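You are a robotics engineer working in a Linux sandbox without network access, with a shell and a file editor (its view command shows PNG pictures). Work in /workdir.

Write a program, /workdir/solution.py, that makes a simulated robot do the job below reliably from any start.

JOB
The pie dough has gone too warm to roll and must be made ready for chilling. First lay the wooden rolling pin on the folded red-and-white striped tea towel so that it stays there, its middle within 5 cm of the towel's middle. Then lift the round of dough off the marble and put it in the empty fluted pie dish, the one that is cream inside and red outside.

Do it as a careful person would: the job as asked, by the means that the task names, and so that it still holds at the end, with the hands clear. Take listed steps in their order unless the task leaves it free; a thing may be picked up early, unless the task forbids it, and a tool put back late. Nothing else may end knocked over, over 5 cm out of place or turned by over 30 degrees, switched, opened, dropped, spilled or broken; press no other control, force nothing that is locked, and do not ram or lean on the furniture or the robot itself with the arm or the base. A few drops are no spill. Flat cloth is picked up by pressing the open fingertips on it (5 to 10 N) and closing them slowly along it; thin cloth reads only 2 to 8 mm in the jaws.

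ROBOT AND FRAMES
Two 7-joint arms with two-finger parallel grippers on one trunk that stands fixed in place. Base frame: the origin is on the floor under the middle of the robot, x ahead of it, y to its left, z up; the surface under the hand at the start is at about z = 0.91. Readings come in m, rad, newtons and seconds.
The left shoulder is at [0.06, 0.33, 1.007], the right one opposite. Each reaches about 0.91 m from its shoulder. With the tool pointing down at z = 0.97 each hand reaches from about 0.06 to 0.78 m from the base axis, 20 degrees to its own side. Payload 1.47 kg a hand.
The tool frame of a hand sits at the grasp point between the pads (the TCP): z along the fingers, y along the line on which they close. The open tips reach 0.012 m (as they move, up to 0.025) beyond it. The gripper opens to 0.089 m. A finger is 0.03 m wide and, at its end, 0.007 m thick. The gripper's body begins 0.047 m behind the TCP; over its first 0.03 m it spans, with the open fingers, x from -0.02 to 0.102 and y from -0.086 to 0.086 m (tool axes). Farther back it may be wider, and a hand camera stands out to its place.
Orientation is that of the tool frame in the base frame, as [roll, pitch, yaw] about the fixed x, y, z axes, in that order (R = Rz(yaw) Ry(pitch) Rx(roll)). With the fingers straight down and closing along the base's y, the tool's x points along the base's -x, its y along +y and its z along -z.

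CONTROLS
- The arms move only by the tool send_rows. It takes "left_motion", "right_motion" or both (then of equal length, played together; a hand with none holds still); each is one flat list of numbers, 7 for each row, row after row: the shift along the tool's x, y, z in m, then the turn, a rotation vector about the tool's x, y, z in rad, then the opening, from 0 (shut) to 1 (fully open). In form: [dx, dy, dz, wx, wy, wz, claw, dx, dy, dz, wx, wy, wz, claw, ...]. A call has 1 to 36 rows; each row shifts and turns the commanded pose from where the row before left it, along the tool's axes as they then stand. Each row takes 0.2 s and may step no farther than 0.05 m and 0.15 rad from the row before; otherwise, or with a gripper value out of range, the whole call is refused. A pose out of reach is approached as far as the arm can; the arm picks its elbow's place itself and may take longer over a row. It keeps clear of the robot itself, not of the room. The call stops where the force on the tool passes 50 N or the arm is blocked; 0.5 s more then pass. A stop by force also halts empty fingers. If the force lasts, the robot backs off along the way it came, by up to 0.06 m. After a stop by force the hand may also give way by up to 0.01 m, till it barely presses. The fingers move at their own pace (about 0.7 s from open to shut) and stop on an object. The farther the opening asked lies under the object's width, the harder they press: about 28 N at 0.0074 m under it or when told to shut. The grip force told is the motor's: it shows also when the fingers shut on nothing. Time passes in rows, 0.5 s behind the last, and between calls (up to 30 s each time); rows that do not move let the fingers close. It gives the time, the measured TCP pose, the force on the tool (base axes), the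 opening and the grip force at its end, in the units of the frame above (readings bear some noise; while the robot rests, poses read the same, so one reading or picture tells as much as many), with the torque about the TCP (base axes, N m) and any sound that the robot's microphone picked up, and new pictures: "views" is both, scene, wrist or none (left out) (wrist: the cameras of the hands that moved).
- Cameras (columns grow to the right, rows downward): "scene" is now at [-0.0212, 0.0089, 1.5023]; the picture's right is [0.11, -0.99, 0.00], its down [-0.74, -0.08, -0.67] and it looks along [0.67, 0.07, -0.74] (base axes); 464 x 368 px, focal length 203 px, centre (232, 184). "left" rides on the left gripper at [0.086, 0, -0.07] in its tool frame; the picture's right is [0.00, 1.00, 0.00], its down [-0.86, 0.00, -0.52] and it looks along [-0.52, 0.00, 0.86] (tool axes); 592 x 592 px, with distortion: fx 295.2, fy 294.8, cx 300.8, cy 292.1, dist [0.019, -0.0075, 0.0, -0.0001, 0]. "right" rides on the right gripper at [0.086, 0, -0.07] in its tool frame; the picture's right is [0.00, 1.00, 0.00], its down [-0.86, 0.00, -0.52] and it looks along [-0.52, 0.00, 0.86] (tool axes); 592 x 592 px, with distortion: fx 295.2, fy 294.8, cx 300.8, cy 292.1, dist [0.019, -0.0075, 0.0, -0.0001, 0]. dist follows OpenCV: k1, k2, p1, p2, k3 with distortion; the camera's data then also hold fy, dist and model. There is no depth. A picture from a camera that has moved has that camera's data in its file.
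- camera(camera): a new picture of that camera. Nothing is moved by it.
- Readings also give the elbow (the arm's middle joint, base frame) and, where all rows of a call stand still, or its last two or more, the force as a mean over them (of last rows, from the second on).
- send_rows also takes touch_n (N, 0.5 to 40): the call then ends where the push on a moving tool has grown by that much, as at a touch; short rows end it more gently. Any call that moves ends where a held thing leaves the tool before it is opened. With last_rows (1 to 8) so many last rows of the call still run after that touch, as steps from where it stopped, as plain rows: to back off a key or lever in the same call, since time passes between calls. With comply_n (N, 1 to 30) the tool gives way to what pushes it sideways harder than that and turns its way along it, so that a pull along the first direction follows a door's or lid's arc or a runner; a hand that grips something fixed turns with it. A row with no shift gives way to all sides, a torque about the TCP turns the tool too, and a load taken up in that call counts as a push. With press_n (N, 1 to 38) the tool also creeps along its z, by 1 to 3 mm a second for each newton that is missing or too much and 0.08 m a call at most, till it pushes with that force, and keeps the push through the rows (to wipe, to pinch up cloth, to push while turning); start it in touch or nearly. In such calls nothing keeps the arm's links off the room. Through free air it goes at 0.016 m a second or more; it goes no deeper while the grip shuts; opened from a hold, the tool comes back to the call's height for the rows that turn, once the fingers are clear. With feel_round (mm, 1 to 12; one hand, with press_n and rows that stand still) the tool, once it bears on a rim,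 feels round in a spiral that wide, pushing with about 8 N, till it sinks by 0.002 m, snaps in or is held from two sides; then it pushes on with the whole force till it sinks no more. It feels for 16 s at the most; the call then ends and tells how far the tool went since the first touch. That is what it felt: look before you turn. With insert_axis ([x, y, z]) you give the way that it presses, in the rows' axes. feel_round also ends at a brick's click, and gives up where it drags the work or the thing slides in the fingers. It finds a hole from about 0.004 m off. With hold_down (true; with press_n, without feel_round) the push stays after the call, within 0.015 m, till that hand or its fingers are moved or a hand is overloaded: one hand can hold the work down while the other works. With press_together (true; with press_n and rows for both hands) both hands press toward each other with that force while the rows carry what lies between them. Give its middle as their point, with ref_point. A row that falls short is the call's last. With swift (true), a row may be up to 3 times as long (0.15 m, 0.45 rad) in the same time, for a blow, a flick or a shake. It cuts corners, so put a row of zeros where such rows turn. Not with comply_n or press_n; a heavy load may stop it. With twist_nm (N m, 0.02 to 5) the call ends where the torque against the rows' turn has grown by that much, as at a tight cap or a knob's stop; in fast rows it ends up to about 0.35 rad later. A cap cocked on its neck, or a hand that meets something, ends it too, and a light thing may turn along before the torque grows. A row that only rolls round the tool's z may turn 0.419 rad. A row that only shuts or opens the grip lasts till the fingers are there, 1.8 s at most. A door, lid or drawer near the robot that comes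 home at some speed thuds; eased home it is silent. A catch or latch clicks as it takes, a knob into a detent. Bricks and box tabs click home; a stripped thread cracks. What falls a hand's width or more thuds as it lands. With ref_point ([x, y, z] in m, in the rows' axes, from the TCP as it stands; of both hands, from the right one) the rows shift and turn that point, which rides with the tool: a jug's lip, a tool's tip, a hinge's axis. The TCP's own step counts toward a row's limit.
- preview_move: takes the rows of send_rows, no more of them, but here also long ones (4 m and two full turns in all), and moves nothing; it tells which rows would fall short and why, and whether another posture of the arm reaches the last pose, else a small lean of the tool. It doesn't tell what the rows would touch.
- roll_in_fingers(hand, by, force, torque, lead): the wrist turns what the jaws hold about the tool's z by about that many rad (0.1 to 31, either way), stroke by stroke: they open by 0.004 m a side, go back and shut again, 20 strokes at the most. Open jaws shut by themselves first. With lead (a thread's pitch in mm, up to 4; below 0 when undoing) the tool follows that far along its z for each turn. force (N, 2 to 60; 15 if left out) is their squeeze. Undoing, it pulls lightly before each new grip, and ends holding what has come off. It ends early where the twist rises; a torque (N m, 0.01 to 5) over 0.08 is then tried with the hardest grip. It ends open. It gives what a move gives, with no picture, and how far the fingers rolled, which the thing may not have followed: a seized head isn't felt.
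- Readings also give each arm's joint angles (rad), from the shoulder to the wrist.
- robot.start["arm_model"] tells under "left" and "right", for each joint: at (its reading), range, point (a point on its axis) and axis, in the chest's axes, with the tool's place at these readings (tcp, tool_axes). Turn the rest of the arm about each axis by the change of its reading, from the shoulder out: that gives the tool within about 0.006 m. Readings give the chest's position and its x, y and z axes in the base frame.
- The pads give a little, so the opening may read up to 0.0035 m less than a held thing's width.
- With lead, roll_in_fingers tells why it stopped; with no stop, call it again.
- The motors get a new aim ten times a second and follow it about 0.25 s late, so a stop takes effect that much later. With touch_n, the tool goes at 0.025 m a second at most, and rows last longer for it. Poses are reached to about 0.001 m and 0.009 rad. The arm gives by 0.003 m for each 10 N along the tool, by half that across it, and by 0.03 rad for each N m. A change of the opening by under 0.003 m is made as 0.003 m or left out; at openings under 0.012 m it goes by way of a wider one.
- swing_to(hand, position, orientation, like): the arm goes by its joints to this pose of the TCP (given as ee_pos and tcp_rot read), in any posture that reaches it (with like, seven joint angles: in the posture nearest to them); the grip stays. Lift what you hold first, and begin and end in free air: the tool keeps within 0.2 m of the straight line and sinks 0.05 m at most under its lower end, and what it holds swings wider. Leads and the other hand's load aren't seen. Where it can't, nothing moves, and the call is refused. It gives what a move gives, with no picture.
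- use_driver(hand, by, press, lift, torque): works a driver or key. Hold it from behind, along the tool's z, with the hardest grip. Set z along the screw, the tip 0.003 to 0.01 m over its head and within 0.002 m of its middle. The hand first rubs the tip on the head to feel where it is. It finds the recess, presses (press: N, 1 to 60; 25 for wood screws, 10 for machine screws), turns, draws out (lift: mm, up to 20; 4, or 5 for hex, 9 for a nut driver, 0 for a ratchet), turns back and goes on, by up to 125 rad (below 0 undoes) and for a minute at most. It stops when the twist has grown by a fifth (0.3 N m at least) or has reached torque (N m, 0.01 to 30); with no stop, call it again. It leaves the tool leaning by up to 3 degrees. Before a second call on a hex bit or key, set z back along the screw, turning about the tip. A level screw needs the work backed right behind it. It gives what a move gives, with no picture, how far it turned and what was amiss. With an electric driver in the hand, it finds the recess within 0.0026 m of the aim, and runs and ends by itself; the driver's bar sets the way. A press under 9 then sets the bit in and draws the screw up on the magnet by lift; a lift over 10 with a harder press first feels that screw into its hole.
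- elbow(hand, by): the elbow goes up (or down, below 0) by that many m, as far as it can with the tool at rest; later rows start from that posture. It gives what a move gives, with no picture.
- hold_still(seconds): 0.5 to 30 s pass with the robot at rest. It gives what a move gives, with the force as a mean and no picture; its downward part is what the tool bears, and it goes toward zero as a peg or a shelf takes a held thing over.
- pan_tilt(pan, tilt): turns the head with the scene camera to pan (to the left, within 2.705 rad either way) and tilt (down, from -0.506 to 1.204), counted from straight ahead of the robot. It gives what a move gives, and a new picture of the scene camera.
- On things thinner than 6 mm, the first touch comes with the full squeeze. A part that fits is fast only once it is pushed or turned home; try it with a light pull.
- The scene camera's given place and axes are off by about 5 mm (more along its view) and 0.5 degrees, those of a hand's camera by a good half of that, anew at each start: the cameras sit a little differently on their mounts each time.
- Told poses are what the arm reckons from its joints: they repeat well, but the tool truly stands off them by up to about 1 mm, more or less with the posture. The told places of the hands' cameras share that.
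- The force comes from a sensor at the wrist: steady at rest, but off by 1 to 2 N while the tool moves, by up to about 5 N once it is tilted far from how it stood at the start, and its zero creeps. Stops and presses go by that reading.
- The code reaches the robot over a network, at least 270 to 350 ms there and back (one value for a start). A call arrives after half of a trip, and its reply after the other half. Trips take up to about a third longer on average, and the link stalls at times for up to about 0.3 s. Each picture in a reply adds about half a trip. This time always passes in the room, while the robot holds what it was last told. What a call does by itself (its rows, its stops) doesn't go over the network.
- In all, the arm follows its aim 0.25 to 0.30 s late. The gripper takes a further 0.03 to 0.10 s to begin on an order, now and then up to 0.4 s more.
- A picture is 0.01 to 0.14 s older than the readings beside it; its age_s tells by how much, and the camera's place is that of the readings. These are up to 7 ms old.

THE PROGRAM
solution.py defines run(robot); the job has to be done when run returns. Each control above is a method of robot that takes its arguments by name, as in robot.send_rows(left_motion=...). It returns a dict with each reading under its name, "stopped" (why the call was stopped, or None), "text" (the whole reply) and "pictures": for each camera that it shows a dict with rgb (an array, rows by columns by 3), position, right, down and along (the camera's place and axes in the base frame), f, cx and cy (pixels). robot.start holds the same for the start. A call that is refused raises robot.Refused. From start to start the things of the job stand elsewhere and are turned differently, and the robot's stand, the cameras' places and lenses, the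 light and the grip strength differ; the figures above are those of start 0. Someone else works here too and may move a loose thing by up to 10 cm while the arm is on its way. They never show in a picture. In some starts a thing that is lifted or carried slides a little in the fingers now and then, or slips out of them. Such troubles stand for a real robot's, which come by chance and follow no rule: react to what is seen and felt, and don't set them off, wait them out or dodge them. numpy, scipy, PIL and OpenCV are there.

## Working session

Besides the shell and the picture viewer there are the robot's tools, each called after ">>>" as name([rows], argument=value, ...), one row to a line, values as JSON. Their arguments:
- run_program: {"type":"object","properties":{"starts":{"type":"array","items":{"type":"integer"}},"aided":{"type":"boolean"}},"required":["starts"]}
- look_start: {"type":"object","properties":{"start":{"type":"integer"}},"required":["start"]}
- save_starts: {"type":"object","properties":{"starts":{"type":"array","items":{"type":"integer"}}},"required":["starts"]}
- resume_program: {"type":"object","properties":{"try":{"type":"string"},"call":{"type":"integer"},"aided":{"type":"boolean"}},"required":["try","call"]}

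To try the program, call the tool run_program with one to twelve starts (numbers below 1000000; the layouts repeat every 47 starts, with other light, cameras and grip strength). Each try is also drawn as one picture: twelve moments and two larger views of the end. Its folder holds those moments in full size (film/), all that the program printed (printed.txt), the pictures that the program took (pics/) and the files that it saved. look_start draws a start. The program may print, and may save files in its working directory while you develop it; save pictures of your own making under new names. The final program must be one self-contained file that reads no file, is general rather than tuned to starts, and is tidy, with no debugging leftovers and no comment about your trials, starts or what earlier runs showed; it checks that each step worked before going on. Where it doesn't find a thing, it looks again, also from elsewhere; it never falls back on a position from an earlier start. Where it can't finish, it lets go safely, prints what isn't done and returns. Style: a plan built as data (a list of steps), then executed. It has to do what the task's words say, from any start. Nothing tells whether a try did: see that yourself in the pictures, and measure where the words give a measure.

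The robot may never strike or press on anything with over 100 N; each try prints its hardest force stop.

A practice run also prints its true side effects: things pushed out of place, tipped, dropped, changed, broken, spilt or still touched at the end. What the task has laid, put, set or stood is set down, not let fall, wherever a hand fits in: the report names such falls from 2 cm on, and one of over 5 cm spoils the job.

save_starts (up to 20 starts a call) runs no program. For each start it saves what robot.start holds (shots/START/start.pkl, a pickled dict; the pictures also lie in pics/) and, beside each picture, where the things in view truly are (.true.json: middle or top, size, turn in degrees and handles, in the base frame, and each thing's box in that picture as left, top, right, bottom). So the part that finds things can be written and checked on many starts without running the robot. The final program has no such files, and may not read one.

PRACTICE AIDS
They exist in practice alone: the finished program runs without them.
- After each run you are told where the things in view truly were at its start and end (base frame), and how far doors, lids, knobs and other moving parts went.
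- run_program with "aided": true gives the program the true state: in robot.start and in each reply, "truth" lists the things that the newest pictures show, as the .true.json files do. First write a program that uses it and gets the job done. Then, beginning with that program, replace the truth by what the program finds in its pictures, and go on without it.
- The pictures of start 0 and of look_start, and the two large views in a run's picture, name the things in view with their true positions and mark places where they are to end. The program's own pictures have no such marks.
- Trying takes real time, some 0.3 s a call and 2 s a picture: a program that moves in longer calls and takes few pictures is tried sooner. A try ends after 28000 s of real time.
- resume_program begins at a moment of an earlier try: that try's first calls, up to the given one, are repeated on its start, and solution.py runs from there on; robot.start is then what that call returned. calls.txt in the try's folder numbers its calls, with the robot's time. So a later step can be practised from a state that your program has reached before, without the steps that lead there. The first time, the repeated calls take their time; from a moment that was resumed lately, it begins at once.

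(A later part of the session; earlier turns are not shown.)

```bash
cd /workdir && wc -l src/*.py solution.py && cat src/a_head.py && cat src/e_steps.py
```

```text
   159 src/a_head.py
   320 src/b_vision.py
   147 src/c_rig.py
   118 src/d_plan.py
   312 src/e_steps.py
  1136 solution.py
  2192 total
"""Lay the rolling pin on the tea towel, then put the round of dough in the pie dish.

The job is the list PLAN at the end of this file. Each goal in it has its steps and a
check; a step that goes wrong raises Setback, and the goal is begun again from a new look.
Lengths are in metres and angles in radians, in the robot's base frame.
"""
from collections import namedtuple
from contextlib import suppress
from itertools import product

import cv2
import numpy as np
from scipy.spatial.transform import Rotation

deg = np.radians
UP = np.array([0.0, 0.0, 1.0])
HANDS = ("left", "right")
OTHER_HAND = {"left": "right", "right": "left"}

# Sizes of the things.
COUNTER = 0.91
PIN_HALF, PIN_RADIUS, PIN_END_RADIUS = 0.25, 0.0205, 0.0155
TOWEL_SIDE, TOWEL_TOP = 0.16, COUNTER + 0.017
DOUGH_RADIUS, DOUGH_TOP = 0.06, COUNTER + 0.018
DISH_RADIUS, DISH_FLOOR, DISH_RIM = 0.123, COUNTER + 0.008, COUNTER + 0.045

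# Sizes of the robot.
JAWS = 0.0888
WRIST_BEHIND, WRIST_ASIDE, WRIST_REACH = 0.247, 0.076, 0.638
CAMERA_IN_TOOL = np.array([0.086, 0.0, -0.07])
CAMERA_PITCH = deg(31)

# How the job is done.
ATTEMPTS = 6
VANTAGES = [(0.0, 0.0), (0.04, deg(15)), (0.08, deg(-15))]  # later attempts look from higher up, and turned
PARKED = np.array([0.3, 0.55, 1.25])
CLEAR_HEIGHT = COUNTER + 0.17
PIN_PITCH = deg(49)  # leaning so far, the gripper's body just rests on the pin and stops it from tipping
PIN_CARRY, PIN_CARRY_HIGH, PIN_CARRY_RISE = COUNTER + 0.068, COUNTER + 0.11, deg(2)
PINCH_HEIGHT, PINCH_GAP = COUNTER + 0.022, 0.004
DOUGH_CARRY, RELEASE_HEIGHT = COUNTER + 0.135, DISH_FLOOR + 0.041

# The map of the counter: rows run along x, columns along y.
CELL = 0.004
MAP_X, MAP_Y = np.meshgrid(np.arange(0.15, 1.25, CELL), np.arange(-0.8, 0.8, CELL), indexing="ij")
MAP_CORNER = np.array([MAP_X[0, 0], MAP_Y[0, 0]])


class Setback(Exception):
    """A step did not work out."""


class Refusal(Setback):
    """The robot would not begin a move."""


class Slip(Setback):
    """A move ended because the fingers lost hold of something."""


# ---------------------------------------------------------------- geometry

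def wrap(angle):
    return (angle + np.pi) % (2 * np.pi) - np.pi


def heading(azimuth, rise=0.0):
    return np.array([np.cos(azimuth) * np.cos(rise), np.sin(azimuth) * np.cos(rise), np.sin(rise)])


def bearing(vector):
    return np.arctan2(vector[1], vector[0])


def at_height(point, z):
    return np.array([point[0], point[1], z])


def apart(a, b):
    """Distance between two places, seen from above."""
    return float(np.hypot(a[0] - b[0], a[1] - b[1]))


def off_segment(points, start, end):
    """Distance of points (..., 3) from a straight stretch, seen from above."""
    offsets, stretch = (points - start)[..., :2], (end - start)[:2]
    share = np.clip(offsets @ stretch / max(stretch @ stretch, 1e-9), 0, 1)
    return np.linalg.norm(offsets - share[..., None] * stretch, axis=-1)


def tool_axes(azimuth, pitch=0.0):
    """Hand with its camera toward `azimuth` and its fingers leaning that way by `pitch`."""
    x, z = heading(azimuth, pitch), heading(azimuth, pitch - np.pi / 2)
    return np.column_stack([x, np.cross(z, x), z])


def tip_length(opening):
    """How far the fingertips stand beyond the TCP; they swing on links as the jaws move."""
    return np.sqrt(0.055 ** 2 - (opening / 2 - 0.009) ** 2) - 0.030


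def tip_depth(opening, pitch):
    """How far the lowest corner of the fingertips lies under the TCP."""
    return tip_length(opening) * np.cos(pitch) + 0.015 * abs(np.sin(pitch))


class Arm:
    """Kinematics of one arm."""

    def __init__(self, start, hand):
        model, chest = start["arm_model"][hand], np.array(start["chest position"])
        self.readings, self.ranges = np.array(model["at"]), np.array(model["range"])
        self.points, self.tcp = np.array(model["point"]) + chest, np.array(model["tcp"]) + chest
        self.axes = np.array(model["axis"]) / np.linalg.norm(model["axis"], axis=1)[:, None]
        self.tool = np.array(model["tool_axes"]).T
        self.shoulder = self.points[0]

    def forward(self, angles):
        """TCP, tool axes, and each joint's place and axis."""
        turns = Rotation.from_rotvec(self.axes * (np.asarray(angles) - self.readings)[:, None]).as_matrix()
        turned, shifted, points, axes = np.eye(3), np.zeros(3), [], []
        for turn, point, axis in zip(turns, self.points, self.axes):
            points.append(turned @ point + shifted)
            axes.append(turned @ axis)
            shifted = shifted + turned @ (point - turn @ point)
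            turned = turned @ turn
        return turned @ self.tcp + shifted, turned @ self.tool, np.array(points), np.array(axes)

    def posture(self, position, axes):
        """Joint angles for a pose, with the elbow up and the last joint near its middle."""
        sense, azimuth = self.axes[0, 2], self.bearing(position)
        angles = np.array([sense * azimuth, 0.4, 0, 1.3, 0, 1.4, sense * wrap(azimuth - bearing(axes[:, 0]))])
        for _ in range(120):
            tcp, tool, points, joint_axes = self.forward(angles)
            error = np.r_[position - tcp, 0.3 * Rotation.from_matrix(axes @ tool.T).as_rotvec()]
            if np.linalg.norm(error) < 1e-3:
                return angles
            jacobian = np.r_[np.cross(joint_axes, tcp - points).T, 0.3 * joint_axes.T]
            jacobian[:, 2] = 0
            step = jacobian.T @ np.linalg.solve(jacobian @ jacobian.T + 1e-4 * np.eye(6), error)
            angles = np.clip(angles + step * min(1, 0.3 / np.abs(step).max()), *self.ranges.T)
            angles[3] = max(angles[3], 0.42)
        return None

    def reaches(self, position, fingers):
        """Whether TCP places (..., 3) can be had with the fingers pointing along `fingers`."""
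        back = position - WRIST_BEHIND * fingers - self.shoulder
        along = np.sum(back * fingers, axis=-1)
        across = np.sqrt(np.maximum(np.sum(back * back, axis=-1) - along ** 2, 0))
        return np.hypot(along, across - WRIST_ASIDE) < WRIST_REACH

    def nearest(self, position, axes):
        """That place, drawn toward the shoulder as far as it must be to come within reach."""
        places = position - np.arange(0, 0.6, 0.004)[:, None] * heading(self.bearing(position))
        return places[np.argmax(self.reaches(places, axes[:, 2]))]

    def bearing(self, position):
        return bearing(position - self.shoulder)


# ---------------------------------------------------------------- looking round

class Job:
    """Where the things were last seen, and how the working hand deals with them."""

    def __init__(self, robot):
        self.rig = Rig(robot)
        self.pin = self.towel = self.dough = self.dish = self.clutter = None
        self.hand = self.lead = self.pitch = self.place = self.taken_from = None
        self.blocked = []  # directions in which the pin would not go down on the towel
        self.missed = {}  # where a close look last failed to find a thing

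    @property
    def arm(self):
        return self.rig.arms[self.hand]


# Where to look from: the head with its pan, or a hand over a spot of the counter.
LOOKOUTS = [("head", 0.0), ("right", (0.7, -0.2)), ("left", (0.55, 0.3)), ("head", 0.45),
            ("left", (0.8, 0.1)), ("head", -0.45), ("right", (0.45, -0.2))]


def survey(job, needed, first):
    """Find the things that are needed afresh, trying the lookouts in turn from the one numbered `first`."""
    found = dict.fromkeys(("towel", "dish", "dough", "pin"))
    for camera, where in LOOKOUTS[first:] + LOOKOUTS[:first]:
        if camera == "head":
            view = job.rig.look_from_head(where)
        else:
            view = job.rig.look_from_above(camera, at_height(where, COUNTER), 0.42)
        dish = find_dish(view) if found["dish"] is None else found["dish"]
        sights = {"towel": find_towel(view), "dish": dish, "dough": find_dough(view, dish), "pin": find_pin(view)}
        found = {thing: sights[thing] if place is None else place for thing, place in found.items()}
        missing = [thing for thing in needed if found[thing] is None]
        if not missing:
            for thing, place in found.items():
                if thing in needed or getattr(job, thing) is None:
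                    setattr(job, thing, place)
            return
    raise Setback("cannot find the " + " or the ".join(missing))


def seen(thing, name):
    if thing is None:
        raise Setback(f"the {name} is not where it was")
    return thing


def miss(job, name, place):
    """A close look did not find a thing: a setback, unless it has now been measured at that place twice over."""
    earlier, job.missed[name] = job.missed.get(name), place
    if earlier is None or apart(earlier, place) > 0.015:
        raise Setback(f"the {name} is not where it was")


# ---------------------------------------------------------------- steps for the pin

def look_at_pin(job, hand):
    """Measure the pin from above, with the camera square to it so that no finger hides it."""
    view = job.rig.look_from_above(hand, job.pin.middle, 0.4, square_to=job.pin.azimuth)
    job.dough = find_dough(view, job.dish, job.pin.middle) or job.dough
    job.pin = seen(fit_pin(view, seen(find_pin(view, job.pin.middle), "pin"), job.dough, job.towel), "pin")
    return view


def size_up_towel(job):
    """Measure the towel from above, and see what stands round it."""
    views = job.rig.look_from_head(), job.rig.look_from_above(job.rig.nearer_hand(job.towel), job.towel, 0.35)
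    job.towel = seen(find_towel(views[1], job.towel, least=0.4), "towel")
    job.clutter = np.minimum(*(find_clutter(view, job.pin, job.towel, job.dish) for view in views))


def size_up_pin(job):
    """Choose the hand, measure the pin with that hand's camera, and choose the grip."""
    job.hand = cheapest(pin_grips(job, HANDS), "the pin or the towel")[1]
    look_at_pin(job, job.hand)
    _, _, job.pin, job.lead = cheapest(pin_grips(job, [job.hand]), "the pin or the towel")


def reach_for_pin(job):
    """Look again from close by, and lower the open fingers round the pin till the gripper rests on it."""
    rig, hand = job.rig, job.hand
    position, axes = pin_grip(job.pin, job.lead)
    rig.move(hand, [(job.arm.nearest(position + 0.1 * UP, axes), axes)])
    pin = fit_pin(rig.look(hand), job.pin, job.dough, job.towel)
    if pin is None or apart(pin.middle, job.pin.middle) > 0.05:
        miss(job, "pin", job.pin.middle)
    else:
        job.pin = pin.slid((job.pin.middle - pin.middle) @ pin.axis)  # lengthwise, go by the look from above
    position, axes = pin_grip(job.pin, job.lead)
    rig.move(hand, [(position + 0.04 * UP, axes)], step=0.03)
    rig.move(hand, [(position - 0.003 * UP, axes)], step=0.003, touch_n=4)
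    if rig.pose(hand)[0][2] > position[2] + 0.012:
        raise Setback("the hand met something over the pin")


def check_pin_is_held(job):
    if not 0.033 < job.rig.opening(job.hand) < 0.046:
        raise Setback("the pin is not in the fingers")


def lift_pin(job):
    job.rig.grip(job.hand, [0.7, 0.55, 0.45, 0.0, 0.0])
    check_pin_is_held(job)
    job.taken_from = job.rig.pose(job.hand)
    job.pin = Pin(at_height(job.pin.middle, PIN_CARRY), job.pin.azimuth, PIN_CARRY_RISE)
    job.rig.move(job.hand, [pin_grip(job.pin, job.lead)], step=0.008)
    check_pin_is_held(job)


def carry_pin(job):
    """Bring the pin over the towel, and follow the towel if it is seen elsewhere from there."""
    for _ in range(4):
        places = pin_places(job, job.arm, job.pin.azimuth)
        job.place = cheapest((entry for entry in places if can_hold_pin(job.arm, entry[1], job.lead)), "the towel")[1]
        job.rig.move(job.hand, pin_way(job, job.place), step=0.025)
        job.pin = job.place
        check_pin_is_held(job)
        towel = find_towel(job.rig.look(job.hand), job.towel, least=0.2)
        if towel is None:
            miss(job, "towel", job.towel)
        if towel is None or apart(towel, job.towel) < 0.022:
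            return
        job.towel = towel


def set_pin_down(job):
    position, axes = pin_grip(job.place, job.lead)
    job.rig.move(job.hand, [(position + 0.018 * UP, axes), (position - 0.008 * UP, axes)], step=0.003, touch_n=6)
    if job.rig.pose(job.hand)[0][2] > position[2] + 0.015:
        job.blocked.append(job.place.azimuth)
        raise Setback("the pin met something over the towel")
    job.rig.open(job.hand, rows=8)
    job.taken_from = None
    job.rig.withdraw(job.hand)


def pin_is_laid(job):
    if apart(job.pin.middle, job.towel) > 0.12:
        return False
    view = look_at_pin(job, job.rig.nearer_hand(job.pin.middle))
    job.towel = seen(find_towel(view, job.towel, least=0.4), "towel")
    return apart(job.pin.middle, job.towel) < 0.043


# ---------------------------------------------------------------- steps for the dough

def size_up_dish(job):
    view = job.rig.look_from_above(job.rig.nearer_hand(job.dish), job.dish, 0.35)
    job.dish = seen(find_dish(view, job.dish), "dish")


def size_up_dough(job):
    job.hand = choose_dough_hand(job)
    view = job.rig.look_from_above(job.hand, job.dough.middle, 0.3)
    job.dough = seen(find_dough(view, job.dish, job.dough.middle), "dough")


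def reach_for_dough(job):
    """Look again from close by, and bring the open fingertips down on the dough.

    Dough that is humped up, or lies on the dish's rim, is nearer along the line of sight than it seems.
    """
    rig, hand = job.rig, job.hand
    _, azimuth, job.pitch = cheapest(dough_grips(job, hand), "the dough")
    axes = tool_axes(azimuth, job.pitch)
    rig.move(hand, [(job.arm.nearest(job.dough.middle + 0.1 * UP, axes), axes)])
    view = rig.look(hand)
    dough = find_dough(view, job.dish, job.dough.middle)
    if dough is None or off_segment(job.dough.middle, dough.middle, (3 * dough.middle + view.position) / 4) > 0.015:
        miss(job, "dough", job.dough.middle)
    tips = at_height(job.dough.middle, DOUGH_TOP - 0.008 + 0.015 * np.sin(job.pitch))
    position = tips - tip_length(JAWS) * axes[:, 2]
    rig.move(hand, [(position + 0.07 * UP, axes), (position, axes)], step=0.005, touch_n=8)


def check_dough_is_held(job):
    if job.rig.squeeze(job.hand) < 2:
        raise Setback("the dough is not in the fingers")


def pinch_dough(job):
    """Press the open tips on the dough and close them slowly along it, going on if they slip off something.

    The jaws make a small change by way of a wider opening. So the last bit is one long step,
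    and they are given time to settle in the yielding dough while it still lies on the counter.
    """
    rig, hand = job.rig, job.hand
    for _ in range(5):
        start = max(rig.opening(hand), 0.017)
        closing = np.linspace(start, 0.017, 2 + int((start - 0.017) / 0.0044))
        with suppress(Slip):
            rig.grip(hand, np.r_[[start] * 6, closing, 0.017, PINCH_GAP] / JAWS, press_n=7.5)
            break
    rig.call("hold_still", seconds=2)
    check_dough_is_held(job)
    job.taken_from = rig.pose(hand)


def lift_dough(job):
    """Peel the dough off slowly, and see that it holds while it is still just over where it lay."""
    position, axes = job.rig.pose(job.hand)
    job.rig.move(job.hand, [(job.arm.nearest(position + 0.05 * UP, axes), axes)], step=0.007)
    check_dough_is_held(job)


def dough_way(job):
    """Poses that take the hanging dough from where the hand is to over its place in the dish."""
    start, start_axes = job.rig.pose(job.hand)
    azimuth, pitch = bearing(start_axes[:, 0]), job.pitch
    _, job.place, last_azimuth, job.pitch = cheapest(dough_places(job, job.hand, azimuth), "the dish")
    way = [(at_height(start + part * (job.place - start), DOUGH_CARRY),
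            tool_axes(azimuth + part * wrap(last_azimuth - azimuth), pitch + part * (job.pitch - pitch)))
           for part in (0.2, 0.6, 1.0)]
    return [(job.arm.nearest(position, axes), axes) for position, axes in way]


def carry_dough(job):
    """Bring the dough over the dish, and follow the dish if it is seen elsewhere from there."""
    rig, hand = job.rig, job.hand
    for _ in range(4):
        rig.move(hand, dough_way(job))
        check_dough_is_held(job)
        dish = find_dish(rig.look(hand), job.dish, least=0.1)
        if dish is None:
            miss(job, "dish", job.dish)
        if dish is None or apart(dish, job.dish) < 0.015:
            return
        job.dish = dish


def set_dough_down(job):
    rig, hand = job.rig, job.hand
    axes = rig.pose(hand)[1]
    rig.move(hand, [(job.arm.nearest(job.place + rise * UP, axes), axes) for rise in (0.03, 0)], step=0.02)
    rig.open(hand, rows=5)
    job.dough, job.taken_from = job.dough._replace(middle=job.place), None
    rig.withdraw(hand)


def dough_is_in_dish(job):
    if apart(job.dough.middle, job.dish) > 0.15:
        return False
    view = job.rig.look_from_above(job.rig.nearer_hand(job.dish), job.dish, 0.3)
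    job.dish = seen(find_dish(view, job.dish), "dish")
    job.dough = seen(find_dough(view, job.dish, job.dish), "dough")
    return apart(job.dough.middle, job.dish) < 0.05


def let_go(job):
    """After a setback: put back what is still held, open the hand and take it clear."""
    rig, hand, taken_from = job.rig, job.hand, job.taken_from
    job.taken_from = None
    if hand is None:
        return
    if taken_from and rig.squeeze(hand) > 2 and rig.opening(hand) > 0.005:
        (position, axes), (source, source_axes) = rig.pose(hand), taken_from
        height = max(position[2], source[2] + 0.04)
        with suppress(Setback):
            rig.move(hand, [(at_height(position, height), axes), (at_height(source, height), source_axes)], step=0.025)
        position, axes = rig.pose(hand)
        with suppress(Setback):
            rig.move(hand, [(at_height(position, source[2] + 0.002), axes)], step=0.004, touch_n=6)
    if rig.opening(hand) < JAWS - 0.003:
        rig.open(hand, rows=5)
    rig.withdraw(hand)


# ---------------------------------------------------------------- the plan

Goal = namedtuple("Goal", "words things steps is_met")

PIN_STEPS = [size_up_towel, size_up_pin, reach_for_pin, lift_pin, carry_pin, set_pin_down]
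DOUGH_STEPS = [size_up_dish, size_up_dough, reach_for_dough, pinch_dough, lift_dough, carry_dough, set_dough_down]

PLAN = [
    Goal("lay the rolling pin on the tea towel", ("pin", "towel"), PIN_STEPS, pin_is_laid),
    Goal("put the dough in the pie dish", ("dough", "dish"), DOUGH_STEPS, dough_is_in_dish),
    Goal("make sure that the pin has stayed on the towel", ("pin", "towel"), PIN_STEPS, pin_is_laid),
]


def pursue(job, goal):
    """Take a goal's steps until a look shows that it is met; tells whether it is."""
    for attempt in range(ATTEMPTS):
        job.rig.vantage = VANTAGES[attempt // 2]
        try:
            survey(job, goal.things, first=attempt // 2)
            if goal.is_met(job):
                return True
            for step in goal.steps:
                step(job)
            if goal.is_met(job):
                return True
            raise Setback("it does not lie as it should")
        except Setback as setback:
            print(f"Setback while trying to {goal.words}: {setback}.")
            with suppress(Setback):
                let_go(job)
    return False


def run(robot):
    job = Job(robot)
    undone = list(PLAN)
    while undone and pursue(job, undone[0]):
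        undone.pop(0)
    for hand in HANDS:
        with suppress(Setback):
            job.rig.park(hand)
    print("Not done: " + "; ".join(goal.words for goal in undone) + "." if undone else "Done.")
```

```bash
cd /workdir && cat src/c_rig.py && cat dev/build.sh
```

```text
# ---------------------------------------------------------------- the robot

class Rig:
    """The robot with its newest readings, moved by poses in the base frame."""

    def __init__(self, robot):
        self.robot, self.readings = robot, dict(robot.start)
        self.arms = {hand: Arm(robot.start, hand) for hand in HANDS}
        self.claws = dict.fromkeys(HANDS, 1.0)
        self.tints = {}
        self.vantage = VANTAGES[0]

    def call(self, control, **arguments):
        try:
            reply = getattr(self.robot, control)(**arguments)
        except self.robot.Refused as refusal:
            raise Refusal(f"{control} was refused: {refusal}") from None
        self.readings.update(reply)
        return reply

    def pose(self, hand):
        turn = Rotation.from_euler("xyz", self.readings[hand + "_tcp_rot"])
        return np.array(self.readings[hand + "_ee_pos"]), turn.as_matrix()

    def opening(self, hand):
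        return self.readings[hand + "_gripper_width"]

    def squeeze(self, hand):
        return self.readings[hand + "_grasp_force"]

    def look(self, camera):
        picture = self.call("camera", camera=camera)["pictures"][camera]
        gripper = gripper_parts(*self.pose(camera), self.opening(camera)) if camera in HANDS else ()
        view = View(picture, self.tints.get(camera), gripper)
        self.tints.setdefault(camera, view.tint)
        return view

    def swing(self, hand, position, axes):
        """Go through free air by the joints; if the robot finds no such way, go half of it so and the rest straight."""
        try:
            self.swing_at_once(hand, position, axes)
        except Refusal:
            start, start_axes = self.pose(hand)
            halfway = at_height((start + position) / 2, max(start[2], position[2]))
            halfway_axes = Rotation.from_matrix([start_axes, axes]).mean().as_matrix()
            with suppress(Refusal):
                self.swing_at_once(hand, self.arms[hand].nearest(halfway, halfway_axes), halfway_axes)
            self.move(hand, [(position, axes)])

    def swing_at_once(self, hand, position, axes):
        posture = self.arms[hand].posture(position, axes)
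        if posture is None:
            raise Setback(f"the {hand} arm has no posture for {position.round(2)}")
        reply = self.call("swing_to", hand=hand, position=position.tolist(), like=posture.tolist(),
                          orientation=Rotation.from_matrix(axes).as_euler("xyz").tolist())
        if reply["stopped"]:
            raise Setback(reply["stopped"])

    def send(self, hand, rows, **options):
        """Play rows; tells whether they ended at the touch asked for. Other stops are setbacks."""
        for first in range(0, len(rows), 36):
            batch = np.array(rows[first:first + 36], float)
            stopped = self.call("send_rows", **{hand + "_motion": batch.ravel().tolist()}, **options)["stopped"]
            self.claws[hand] = batch[-1, 6]
            if stopped and "touch_n" in options and "as much as was asked" in stopped:
                return True
            if stopped:
                raise Slip(stopped) if "left the tool" in stopped else Setback(stopped)
        return False

    def move(self, hand, way, step=0.04, **options):
        """Go straight from pose to pose along `way`, by `step` a row; tells whether it touched."""
        (position, axes), rows = self.pose(hand), []
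        for goal, goal_axes in way:
            turn = Rotation.from_matrix(axes.T @ goal_axes).as_rotvec()
            count = int(max(np.linalg.norm(goal - position) / step, np.linalg.norm(turn) / 0.13)) + 1
            for _ in range(count):
                rows.append([*axes.T @ (goal - position) / count, *turn / count, self.claws[hand]])
                axes = axes @ Rotation.from_rotvec(turn / count).as_matrix()
            position = goal
        touched = self.send(hand, rows, **options)
        if not touched and np.linalg.norm(self.pose(hand)[0] - position) > 0.015:
            raise Setback(f"the {hand} hand fell short of {position.round(2)}")
        return touched

    def grip(self, hand, claws, **options):
        """Take the jaws through these openings, one a row."""
        self.send(hand, [[0] * 6 + [claw] for claw in np.clip(claws, 0, 1)], **options)

    def open(self, hand, rows):
        self.grip(hand, np.linspace(self.opening(hand) / JAWS, 1, rows + 1)[1:])

    def withdraw(self, hand):
        """Take the hand up and a little back, clear of everything on the counter."""
        (position, axes), arm = self.pose(hand), self.arms[hand]
        if position[2] < CLEAR_HEIGHT - 0.01:
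            back = position - 0.03 * axes[:, 2] + 0.03 * UP
            high = at_height(back, max(back[2], CLEAR_HEIGHT))
            self.move(hand, [(arm.nearest(place, axes), axes) for place in (back, high)], step=0.03)

    def park(self, hand):
        side = 1 if hand == "left" else -1
        position = PARKED * [1, side, 1]
        axes = tool_axes(side * deg(10))
        if np.linalg.norm(self.pose(hand)[0] - position) > 0.02 or not np.allclose(self.pose(hand)[1], axes, atol=0.2):
            self.withdraw(hand)
            self.swing(hand, position, axes)

    def look_from_head(self, pan=0.0):
        """A view of the counter with both arms out of the way."""
        for hand in HANDS:
            self.park(hand)
        self.call("pan_tilt", pan=pan, tilt=0.75)
        return self.look("scene")

    def hover(self, hand, target, height, square_to):
        """Aim the hand's camera at `target`, from as nearly overhead as the arm reaches."""
        self.park(OTHER_HAND[hand])
        arm, (higher, turned) = self.arms[hand], self.vantage
        outward, height = arm.bearing(target), height + higher
        azimuth = outward + turned + (0 if square_to is None else wrap(4 * (square_to - outward)) / 4)
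        for back in np.arange(0, 0.6, 0.02):
            camera = target + height * UP - back * heading(outward)
            ahead = (target - camera) @ heading(azimuth)
            axes = tool_axes(azimuth, CAMERA_PITCH + np.arctan2(ahead, height) + deg(2))
            position = camera - axes @ CAMERA_IN_TOOL
            if arm.reaches(position, axes[:, 2]):
                self.withdraw(hand)
                return self.swing(hand, position, axes)
        raise Setback(f"the {hand} camera cannot be brought near {target.round(2)}")

    def look_from_above(self, hand, target, height, square_to=None):
        """Bring the hand over `target` and take a view; if it is washed out, try the other hand's camera too."""
        self.hover(hand, target, height, square_to)
        views = [self.look(hand)]
        if views[0].washed_out > 0.25:
            with suppress(Setback):
                self.hover(OTHER_HAND[hand], target, height, square_to)
                views.append(self.look(OTHER_HAND[hand]))
            self.hover(hand, target, height, square_to)
        return min(views, key=lambda view: view.washed_out)

    def nearer_hand(self, place):
        return min(HANDS, key=lambda hand: apart(place, self.arms[hand].shoulder))

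#!/bin/bash
cd /workdir
if [ "$1" = final ]; then cat src/[a-e]_*.py > solution.py; else cat src/[a-e]_*.py dev/hook.py $1 > solution.py; fi
python3 -m py_compile solution.py && rm -rf __pycache__ && wc -l solution.py
```

```bash
cd /workdir && cat src/b_vision.py
```

```text
# ---------------------------------------------------------------- seeing

def disc(radius):
    size = 2 * int(round(radius)) + 1
    return cv2.getStructuringElement(cv2.MORPH_ELLIPSE, (size, size))


def ring(radius, width):
    return disc(radius) > np.pad(disc(radius - width), width)


def morph(mask, operation, radius):
    return cv2.morphologyEx(mask.astype(np.uint8), operation, disc(radius)) > 0


def grown(mask, radius):
    return morph(mask, cv2.MORPH_DILATE, radius)


def closed(mask, radius):
    return morph(mask, cv2.MORPH_CLOSE, radius)


def opened(mask, radius):
    return morph(mask, cv2.MORPH_OPEN, radius)


def main_part(mask, core):
    """The connected part of a mask that has the most cells in `core`."""
    labels = cv2.connectedComponents(mask.astype(np.uint8))[1]
    return labels == np.argmax(np.bincount(labels[mask & core]))


def within(point, radius):
    return np.hypot(MAP_X - point[0], MAP_Y - point[1]) < radius


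def spread(cells):
    """Middle and direction of the long axis of some cells of the map."""
    points = np.c_[MAP_X[cells], MAP_Y[cells]]
    axes = np.linalg.eigh(np.cov(points.T))[1][:, ::-1]
    low, high = np.percentile(points @ axes, [0.5, 99.5], axis=0)
    return axes @ (low + high) / 2, bearing(axes[:, 0])


class View:
    """A picture, with its pixels sorted by their colour against that of the marble."""

    def __init__(self, picture, tint=None, gripper=()):
        self.position = np.array(picture["position"], float)
        self.axes = np.array([picture["right"], picture["down"], picture["along"]], float)
        self.focal = np.array([picture["f"], picture.get("fy", picture["f"])])
        self.centre = np.array([picture["cx"], picture["cy"]])
        self.radial = np.array(picture.get("dist", np.zeros(5)))[:2]
        self.lookups = {}

        rgb = cv2.GaussianBlur(np.asarray(picture["rgb"], np.float32), (0, 0), 0.8) + 6
        redness, yellowness = np.log(rgb[..., 0] / rgb[..., 1]), np.log(rgb[..., 1] / rgb[..., 2])
        light = rgb.max(axis=2)
        parts = np.zeros(light.shape, np.uint8)
        for number, corners in reversed(list(enumerate(gripper, 1))):
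            cv2.fillConvexPoly(parts, cv2.convexHull(self.pixels(corners).astype(np.int32)), number)
        self.hidden, body = parts > 0, parts == 1

        sample = self.on_map(~self.hidden & (light < 245), COUNTER)[::3, ::3]
        colours = np.column_stack([self.on_map(layer, COUNTER)[::3, ::3][sample]
                                   for layer in (redness, yellowness, light)])
        self.tint, level = self.marble_colour(colours, tint)
        full_red, full_green, full_blue = np.moveaxis(rgb > 255, 2, 0)  # such a channel tells only its least value
        red = np.clip(redness - self.tint[0], -9.0 * ~full_red, 9.0 * ~full_green)
        yellow = self.yellow = np.clip(yellowness - self.tint[1], -9.0 * ~full_green, 9.0 * ~full_blue)

        self.washed_out = (light > 255)[~self.hidden].mean()
        self.dim, self.dark = light < 0.5 * level, (light < 0.42 * level) & ~self.hidden
        lit = (light > np.where(self.hidden, 0.4, 0.22) * level) & ~body
        self.red = lit & (red > 0.2) & (yellow < 0.45 * red)
        self.wood = lit & ~self.red & (red > 0.095) & (yellow > 0.08) & (red > 0.58 * yellow)
        self.cream = lit & (yellow > 0.05) & (red < 0.58 * yellow + 0.015) & (red > -0.02) & ~self.wood
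        self.doughy = self.cream & (yellow > 0.145) & (yellow < 0.4) & (rgb[..., 2] < 240)
        self.glare = self.cream & (light > 240)  # so bright, wood and dough look alike
        self.marble = lit & (np.abs(red) < 0.06) & (np.abs(yellow) < 0.05) & ~self.hidden
        self.blue = lit & (yellow < -0.15)
        self.strange = ~(self.marble | self.wood | self.hidden)

    @staticmethod
    def marble_colour(colours, tint):
        """The commonest tint (the one next to `tint`, if that is known) and its brightness."""
        if len(colours) < 50:
            return (np.zeros(2) if tint is None else tint), 140.0
        colours = colours[colours[:, 2] > 0.45 * np.percentile(colours[:, 2], 90)]
        if tint is None:
            tint = np.percentile(colours[:, :2], 35, axis=0)
        for _ in range(5):
            near = np.hypot(*(colours[:, :2] - tint).T) < 0.04
            if near.mean() < 0.1:
                return tint, float(np.median(colours[:, 2]))
            tint = colours[near, :2].mean(axis=0)
        return tint, float(np.median(colours[near, 2]))

    def bulge(self, plane):
        square = np.minimum(np.sum(plane * plane, axis=-1, keepdims=True), 4)
        return 1 + self.radial[0] * square + self.radial[1] * square ** 2

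    def pixels(self, points):
        local = (points - self.position) @ self.axes.T
        plane = local[..., :2] / np.maximum(local[..., 2:], 1e-4)
        return np.clip(plane * self.bulge(plane) * self.focal + self.centre, -1e4, 1e4)

    def rays(self, pixels):
        plane = seen = (pixels - self.centre) / self.focal
        for _ in range(3):
            plane = seen / self.bulge(plane)
        rays = np.c_[plane, np.ones(len(plane))] @ self.axes
        return rays / np.linalg.norm(rays, axis=1)[:, None]

    def on_map(self, layer, height):
        """A layer of the picture, laid on the map as if all of it were at that height."""
        if height not in self.lookups:
            cells = np.stack([MAP_X, MAP_Y, np.full_like(MAP_X, height)], axis=-1)
            self.lookups[height] = self.pixels(cells).astype(np.float32)
        laid = cv2.remap(layer.astype(np.float32), self.lookups[height], None, cv2.INTER_LINEAR)
        return laid > 0.5 if layer.dtype == bool else laid


def gripper_parts(position, axes, opening):
    """Boxes, by their corners, round what a hand's camera sees of its gripper: the body, then the fingers."""
    half, tip = opening / 2, tip_length(opening)
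    boxes = [((-0.03, 0.022), (-0.1, 0.1), (-0.06, -0.037))]
    for side in (-1, 1):
        boxes.append(((-0.016, 0.015), (side * (half - 0.002), side * (half + 0.009)), (tip - 0.045, tip + 0.001)))
        boxes.append(((-0.016, 0.016), (side * (half - 0.002), side * (half + 0.04)), (-0.06, tip - 0.036)))
    return [position + np.array(list(product(*box))) @ axes.T for box in boxes]


def turned_grid(azimuth, radius):
    """For a square of cells, how far each is from the middle along `azimuth` and across it."""
    count = int(radius / CELL) + 2
    x, y = np.mgrid[-count:count + 1, -count:count + 1] * CELL
    return abs(x * np.cos(azimuth) + y * np.sin(azimuth)), abs(y * np.cos(azimuth) - x * np.sin(azimuth))


def share(layer, shape):
    """For each cell of the map, the mean of a layer under a shape centred there."""
    kernel = shape.astype(np.float32)
    return cv2.filter2D(layer.astype(np.float32), -1, kernel / kernel.sum(), borderType=cv2.BORDER_CONSTANT)


def best_place(scores, near):
    """The highest score and its place, around `near` or else anywhere that a hand might get to."""
    allowed = within((0.06, 0.33), 1.02) | within((0.06, -0.33), 1.02) if near is None else within(near, 0.16)
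    scores = np.where(allowed, scores, -1)
    peak = np.unravel_index(np.argmax(scores), scores.shape)
    best = (scores > scores[peak] - 0.01) & within((MAP_X[peak], MAP_Y[peak]), 0.06)
    return float(scores[peak]), np.array([MAP_X[best].mean(), MAP_Y[best].mean()])


def find_towel(view, near=None, least=0.25):
    """Middle of the red-striped square of the towel's size, of which the share `least` must be in sight."""
    red, wood, marble, strange = (view.on_map(layer, TOWEL_TOP)
                                  for layer in (view.red, view.wood, view.marble, view.strange))
    if near is None:
        gloom = opened(closed(view.on_map(view.dim, TOWEL_TOP), 1), 0.04 / CELL)
        red, wood = red & ~gloom, wood & ~gloom
    cloth = closed(red, 0.012 / CELL) | closed(red, 0.04 / CELL) & grown(wood, 1)
    evidence = cloth.astype(np.float32) - (marble & ~cloth)
    fits = []
    for azimuth in deg(np.arange(0, 90, 6)):
        extent = np.maximum(*turned_grid(azimuth, TOWEL_SIDE))
        square, border = extent < TOWEL_SIDE / 2, abs(extent - TOWEL_SIDE / 2 - 0.025) < 0.012
        fits.append(best_place(share(evidence, square) - share(strange | cloth, border), near))
    score, middle = max(fits, key=lambda fit: fit[0])
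    return at_height(middle, TOWEL_TOP) if score > least else None


def find_dish(view, near=None, least=0.45):
    """Middle of the cream-coloured round as wide as the dish's rim."""
    dough = grown(opened(view.on_map(view.doughy, DISH_RIM), 1), 2)
    inside = view.on_map(view.cream, DISH_RIM) & ~dough
    outside = view.on_map(view.marble | view.red | view.blue, DISH_RIM) & ~dough
    evidence = inside.astype(np.float32) - (outside & ~closed(inside, 0.03 / CELL))
    beyond = share(inside | dough, ring((DISH_RADIUS + 0.028) / CELL, 4))
    score, middle = best_place(share(evidence, disc(DISH_RADIUS / CELL)) - beyond / 2, near)
    return at_height(middle, DISH_FLOOR) if score > least else None


Dough = namedtuple("Dough", "middle azimuth")


def find_dough(view, dish=None, near=None):
    """The patch of dough colour that lies on its own, under the pin or in the dish."""
    height = DOUGH_TOP - 0.006
    doughy, pale, wood, marble = (view.on_map(layer, height)
                                  for layer in (view.doughy, view.cream, view.wood, view.marble))
    in_dish = np.zeros_like(pale) if dish is None else dish_shadow(view, dish, height)
    bare = in_dish & (view.on_map(view.yellow, height) < 0.155)
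    pale = opened(closed(pale & ~bare, 1), 2)
    covered = closed(pale, 0.05 / CELL) & grown(wood, 2)
    evidence = np.select([pale & doughy, pale | covered, marble | bare], [1, 0.4, -0.4])
    crowd = share(pale & ~in_dish, ring(0.12 / CELL, 6))
    score, middle = best_place(share(evidence, disc(0.042 / CELL)) - 3 * crowd, near)
    core = pale & within(middle, 0.06)
    if score < 0.3 or doughy[core].sum() <= 0.3 * core.sum():
        return None
    lumps, necks = closed(pale | covered, 3), closed(doughy & ~bare, 1)
    middle, azimuth = spread(lumps & main_part((lumps | necks) & within(middle, 0.15), core))
    return Dough(at_height(middle, DOUGH_TOP), azimuth)


def dish_shadow(view, dish, height):
    """The cells at that height that the dish covers in this view."""
    scale = (view.position[2] - height) / (view.position[2] - DISH_RIM)
    return within(view.position + (dish - view.position) * scale, (DISH_RADIUS + 0.012) * scale)


class Pin(namedtuple("Pin", "middle azimuth rise")):
    """The rolling pin; its axis points toward `azimuth` and climbs by `rise`."""

    @property
    def axis(self):
        return heading(self.azimuth, self.rise)

    def toward(self, azimuth):
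        """The same pin, counted from the end that makes it point about that way."""
        if np.cos(azimuth - self.azimuth) >= 0:
            return self
        return Pin(self.middle, wrap(self.azimuth + np.pi), -self.rise)

    def slid(self, by):
        return self._replace(middle=self.middle + by * self.axis)

    def spine(self):
        """Points along the axis from end to end."""
        return self.middle + np.linspace(-PIN_HALF, PIN_HALF, 21)[:, None] * self.axis

    def rested(self, dough, towel):
        """The pin as it must lie on what is under it: level, or tipped with one end on the counter."""
        lying = [(COUNTER + PIN_RADIUS, 0.0)]
        for middle, radius, flat, top in ((dough and dough.middle, DOUGH_RADIUS, 0.03, DOUGH_TOP - 0.005),
                                          (towel, TOWEL_SIDE * 0.55, TOWEL_SIDE * 0.55, TOWEL_TOP)):
            if middle is not None and off_segment(middle, *self.spine()[[0, -1]]) < radius:
                along = (middle - self.middle) @ heading(self.azimuth)
                edge = max(abs(along) - flat, 0)
                slope = (top + pin_radius(edge) - COUNTER - PIN_END_RADIUS) / (edge + PIN_HALF) if edge else 0
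                lying.append((top + pin_radius(edge) - slope * edge, np.sign(along) * slope))
        height, rise = max(lying)
        return Pin(at_height(self.middle, height), self.azimuth, rise)

    def passing(self, origin, rays):
        """How far along the axis rays from `origin` pass it, and how far to its left."""
        offset, slant = origin - self.middle, rays @ self.axis
        along = (offset @ self.axis - slant * (rays @ offset)) / (1 - slant ** 2)
        left = np.cross(self.axis, rays)
        return along, left @ offset / np.linalg.norm(left, axis=1)


def pin_radius(along):
    return PIN_RADIUS - (PIN_RADIUS - PIN_END_RADIUS) * (along / PIN_HALF) ** 2


def find_pin(view, near=None):
    """Rough place of the wooden bar of the pin's length."""
    height = COUNTER + 0.03
    wood, glare, marble, strange = (view.on_map(layer, height)
                                    for layer in (view.wood & ~view.dark, view.glare, view.marble, view.strange))
    evidence = wood + 0.5 * glare - 0.5 * (marble | strange & ~glare)
    fits = []
    for azimuth in deg(np.arange(0, 180, 4)):
        along, across = turned_grid(azimuth, PIN_HALF)
        bar, flanks = (along < PIN_HALF) & (across < 0.014), (along < PIN_HALF) & (abs(across - 0.07) < 0.01)
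        fits.append((*best_place(share(evidence, bar) - share(wood | strange, flanks) / 2, near), azimuth))
    score, middle, azimuth = max(fits, key=lambda fit: fit[0])
    return Pin(at_height(middle, height), azimuth, 0.0) if score > 0.3 else None


def fit_pin(view, pin, dough, towel):
    """Fit the pin to the outline of the wood near it; None where the two do not agree."""
    wood = closed(opened(view.wood | view.glare & grown(view.wood, 20), 2), 2)
    contours = cv2.findContours(wood.astype(np.uint8), cv2.RETR_EXTERNAL, cv2.CHAIN_APPROX_NONE)[0]
    if not contours:
        return None
    pixels = np.concatenate(contours)[:, 0]
    pieces = np.repeat(np.arange(len(contours)), [len(contour) for contour in contours])
    cut = grown(view.hidden, 12)
    cut[:3] = cut[-3:] = cut[:, :3] = cut[:, -3:] = True
    rays, free = view.rays(pixels), ~cut[pixels[:, 1], pixels[:, 0]]
    for slack in (0.02, 0.012, 0.006, 0.003):
        pin = pin.rested(dough, towel)
        along, left = pin.passing(view.position, rays)
        error = left - np.sign(left) * pin_radius(along)
        sides = free & (np.abs(along) < 0.9 * PIN_HALF) & (np.abs(error) < slack)
        sides &= np.bincount(pieces, weights=sides)[pieces] >= 50
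        if min(np.sum(sides & (left > 0)), np.sum(sides & (left < 0))) < 60:
            return None
        turn, shift = np.polyfit(along[sides], error[sides], 1)
        close = (np.abs(error) < 0.02) & (np.abs(along) < 1.6 * PIN_HALF)
        in_line = np.flatnonzero(close & np.isin(pieces, pieces[sides]))
        slides = []
        for sign in (-1, 1):
            end = in_line[np.argmax(sign * along[in_line])]
            if free[end]:
                slides.append(along[end] - sign * (PIN_HALF + 0.01 * abs(rays[end] @ pin.axis)))
        if not slides or np.ptp(slides) > 0.05:
            return None
        pin = Pin(pin.slid(np.mean(slides)).middle + shift * heading(pin.azimuth + np.pi / 2), pin.azimuth + turn, 0)
    return pin.rested(dough, towel)


def find_clutter(view, pin, towel, dish):
    """Map of how far each cell is from the things that a low-held pin could knock: coloured ones, and the hob."""
    height = DISH_RIM - 0.01
    coloured = (view.blue | view.cream | view.red) & ~grown(view.wood | view.hidden, 2)
    coloured = closed(opened(view.on_map(coloured, height), 1), 0.012 / CELL)
    gloomy = view.on_map(view.dim & ~grown(view.wood | view.red | view.hidden, 3), height)
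    gloomy = opened(closed(gloomy, 0.024 / CELL), 0.028 / CELL)
    things = opened(coloured & ~within(towel, 0.14) & ~within(pin.middle, 0.15), 0.012 / CELL)
    things |= gloomy & ~within(towel, 0.1)
    if dish is not None:
        things |= within(dish, DISH_RADIUS)
    return cv2.distanceTransform((~things).astype(np.uint8), cv2.DIST_L2, 5) * CELL
```

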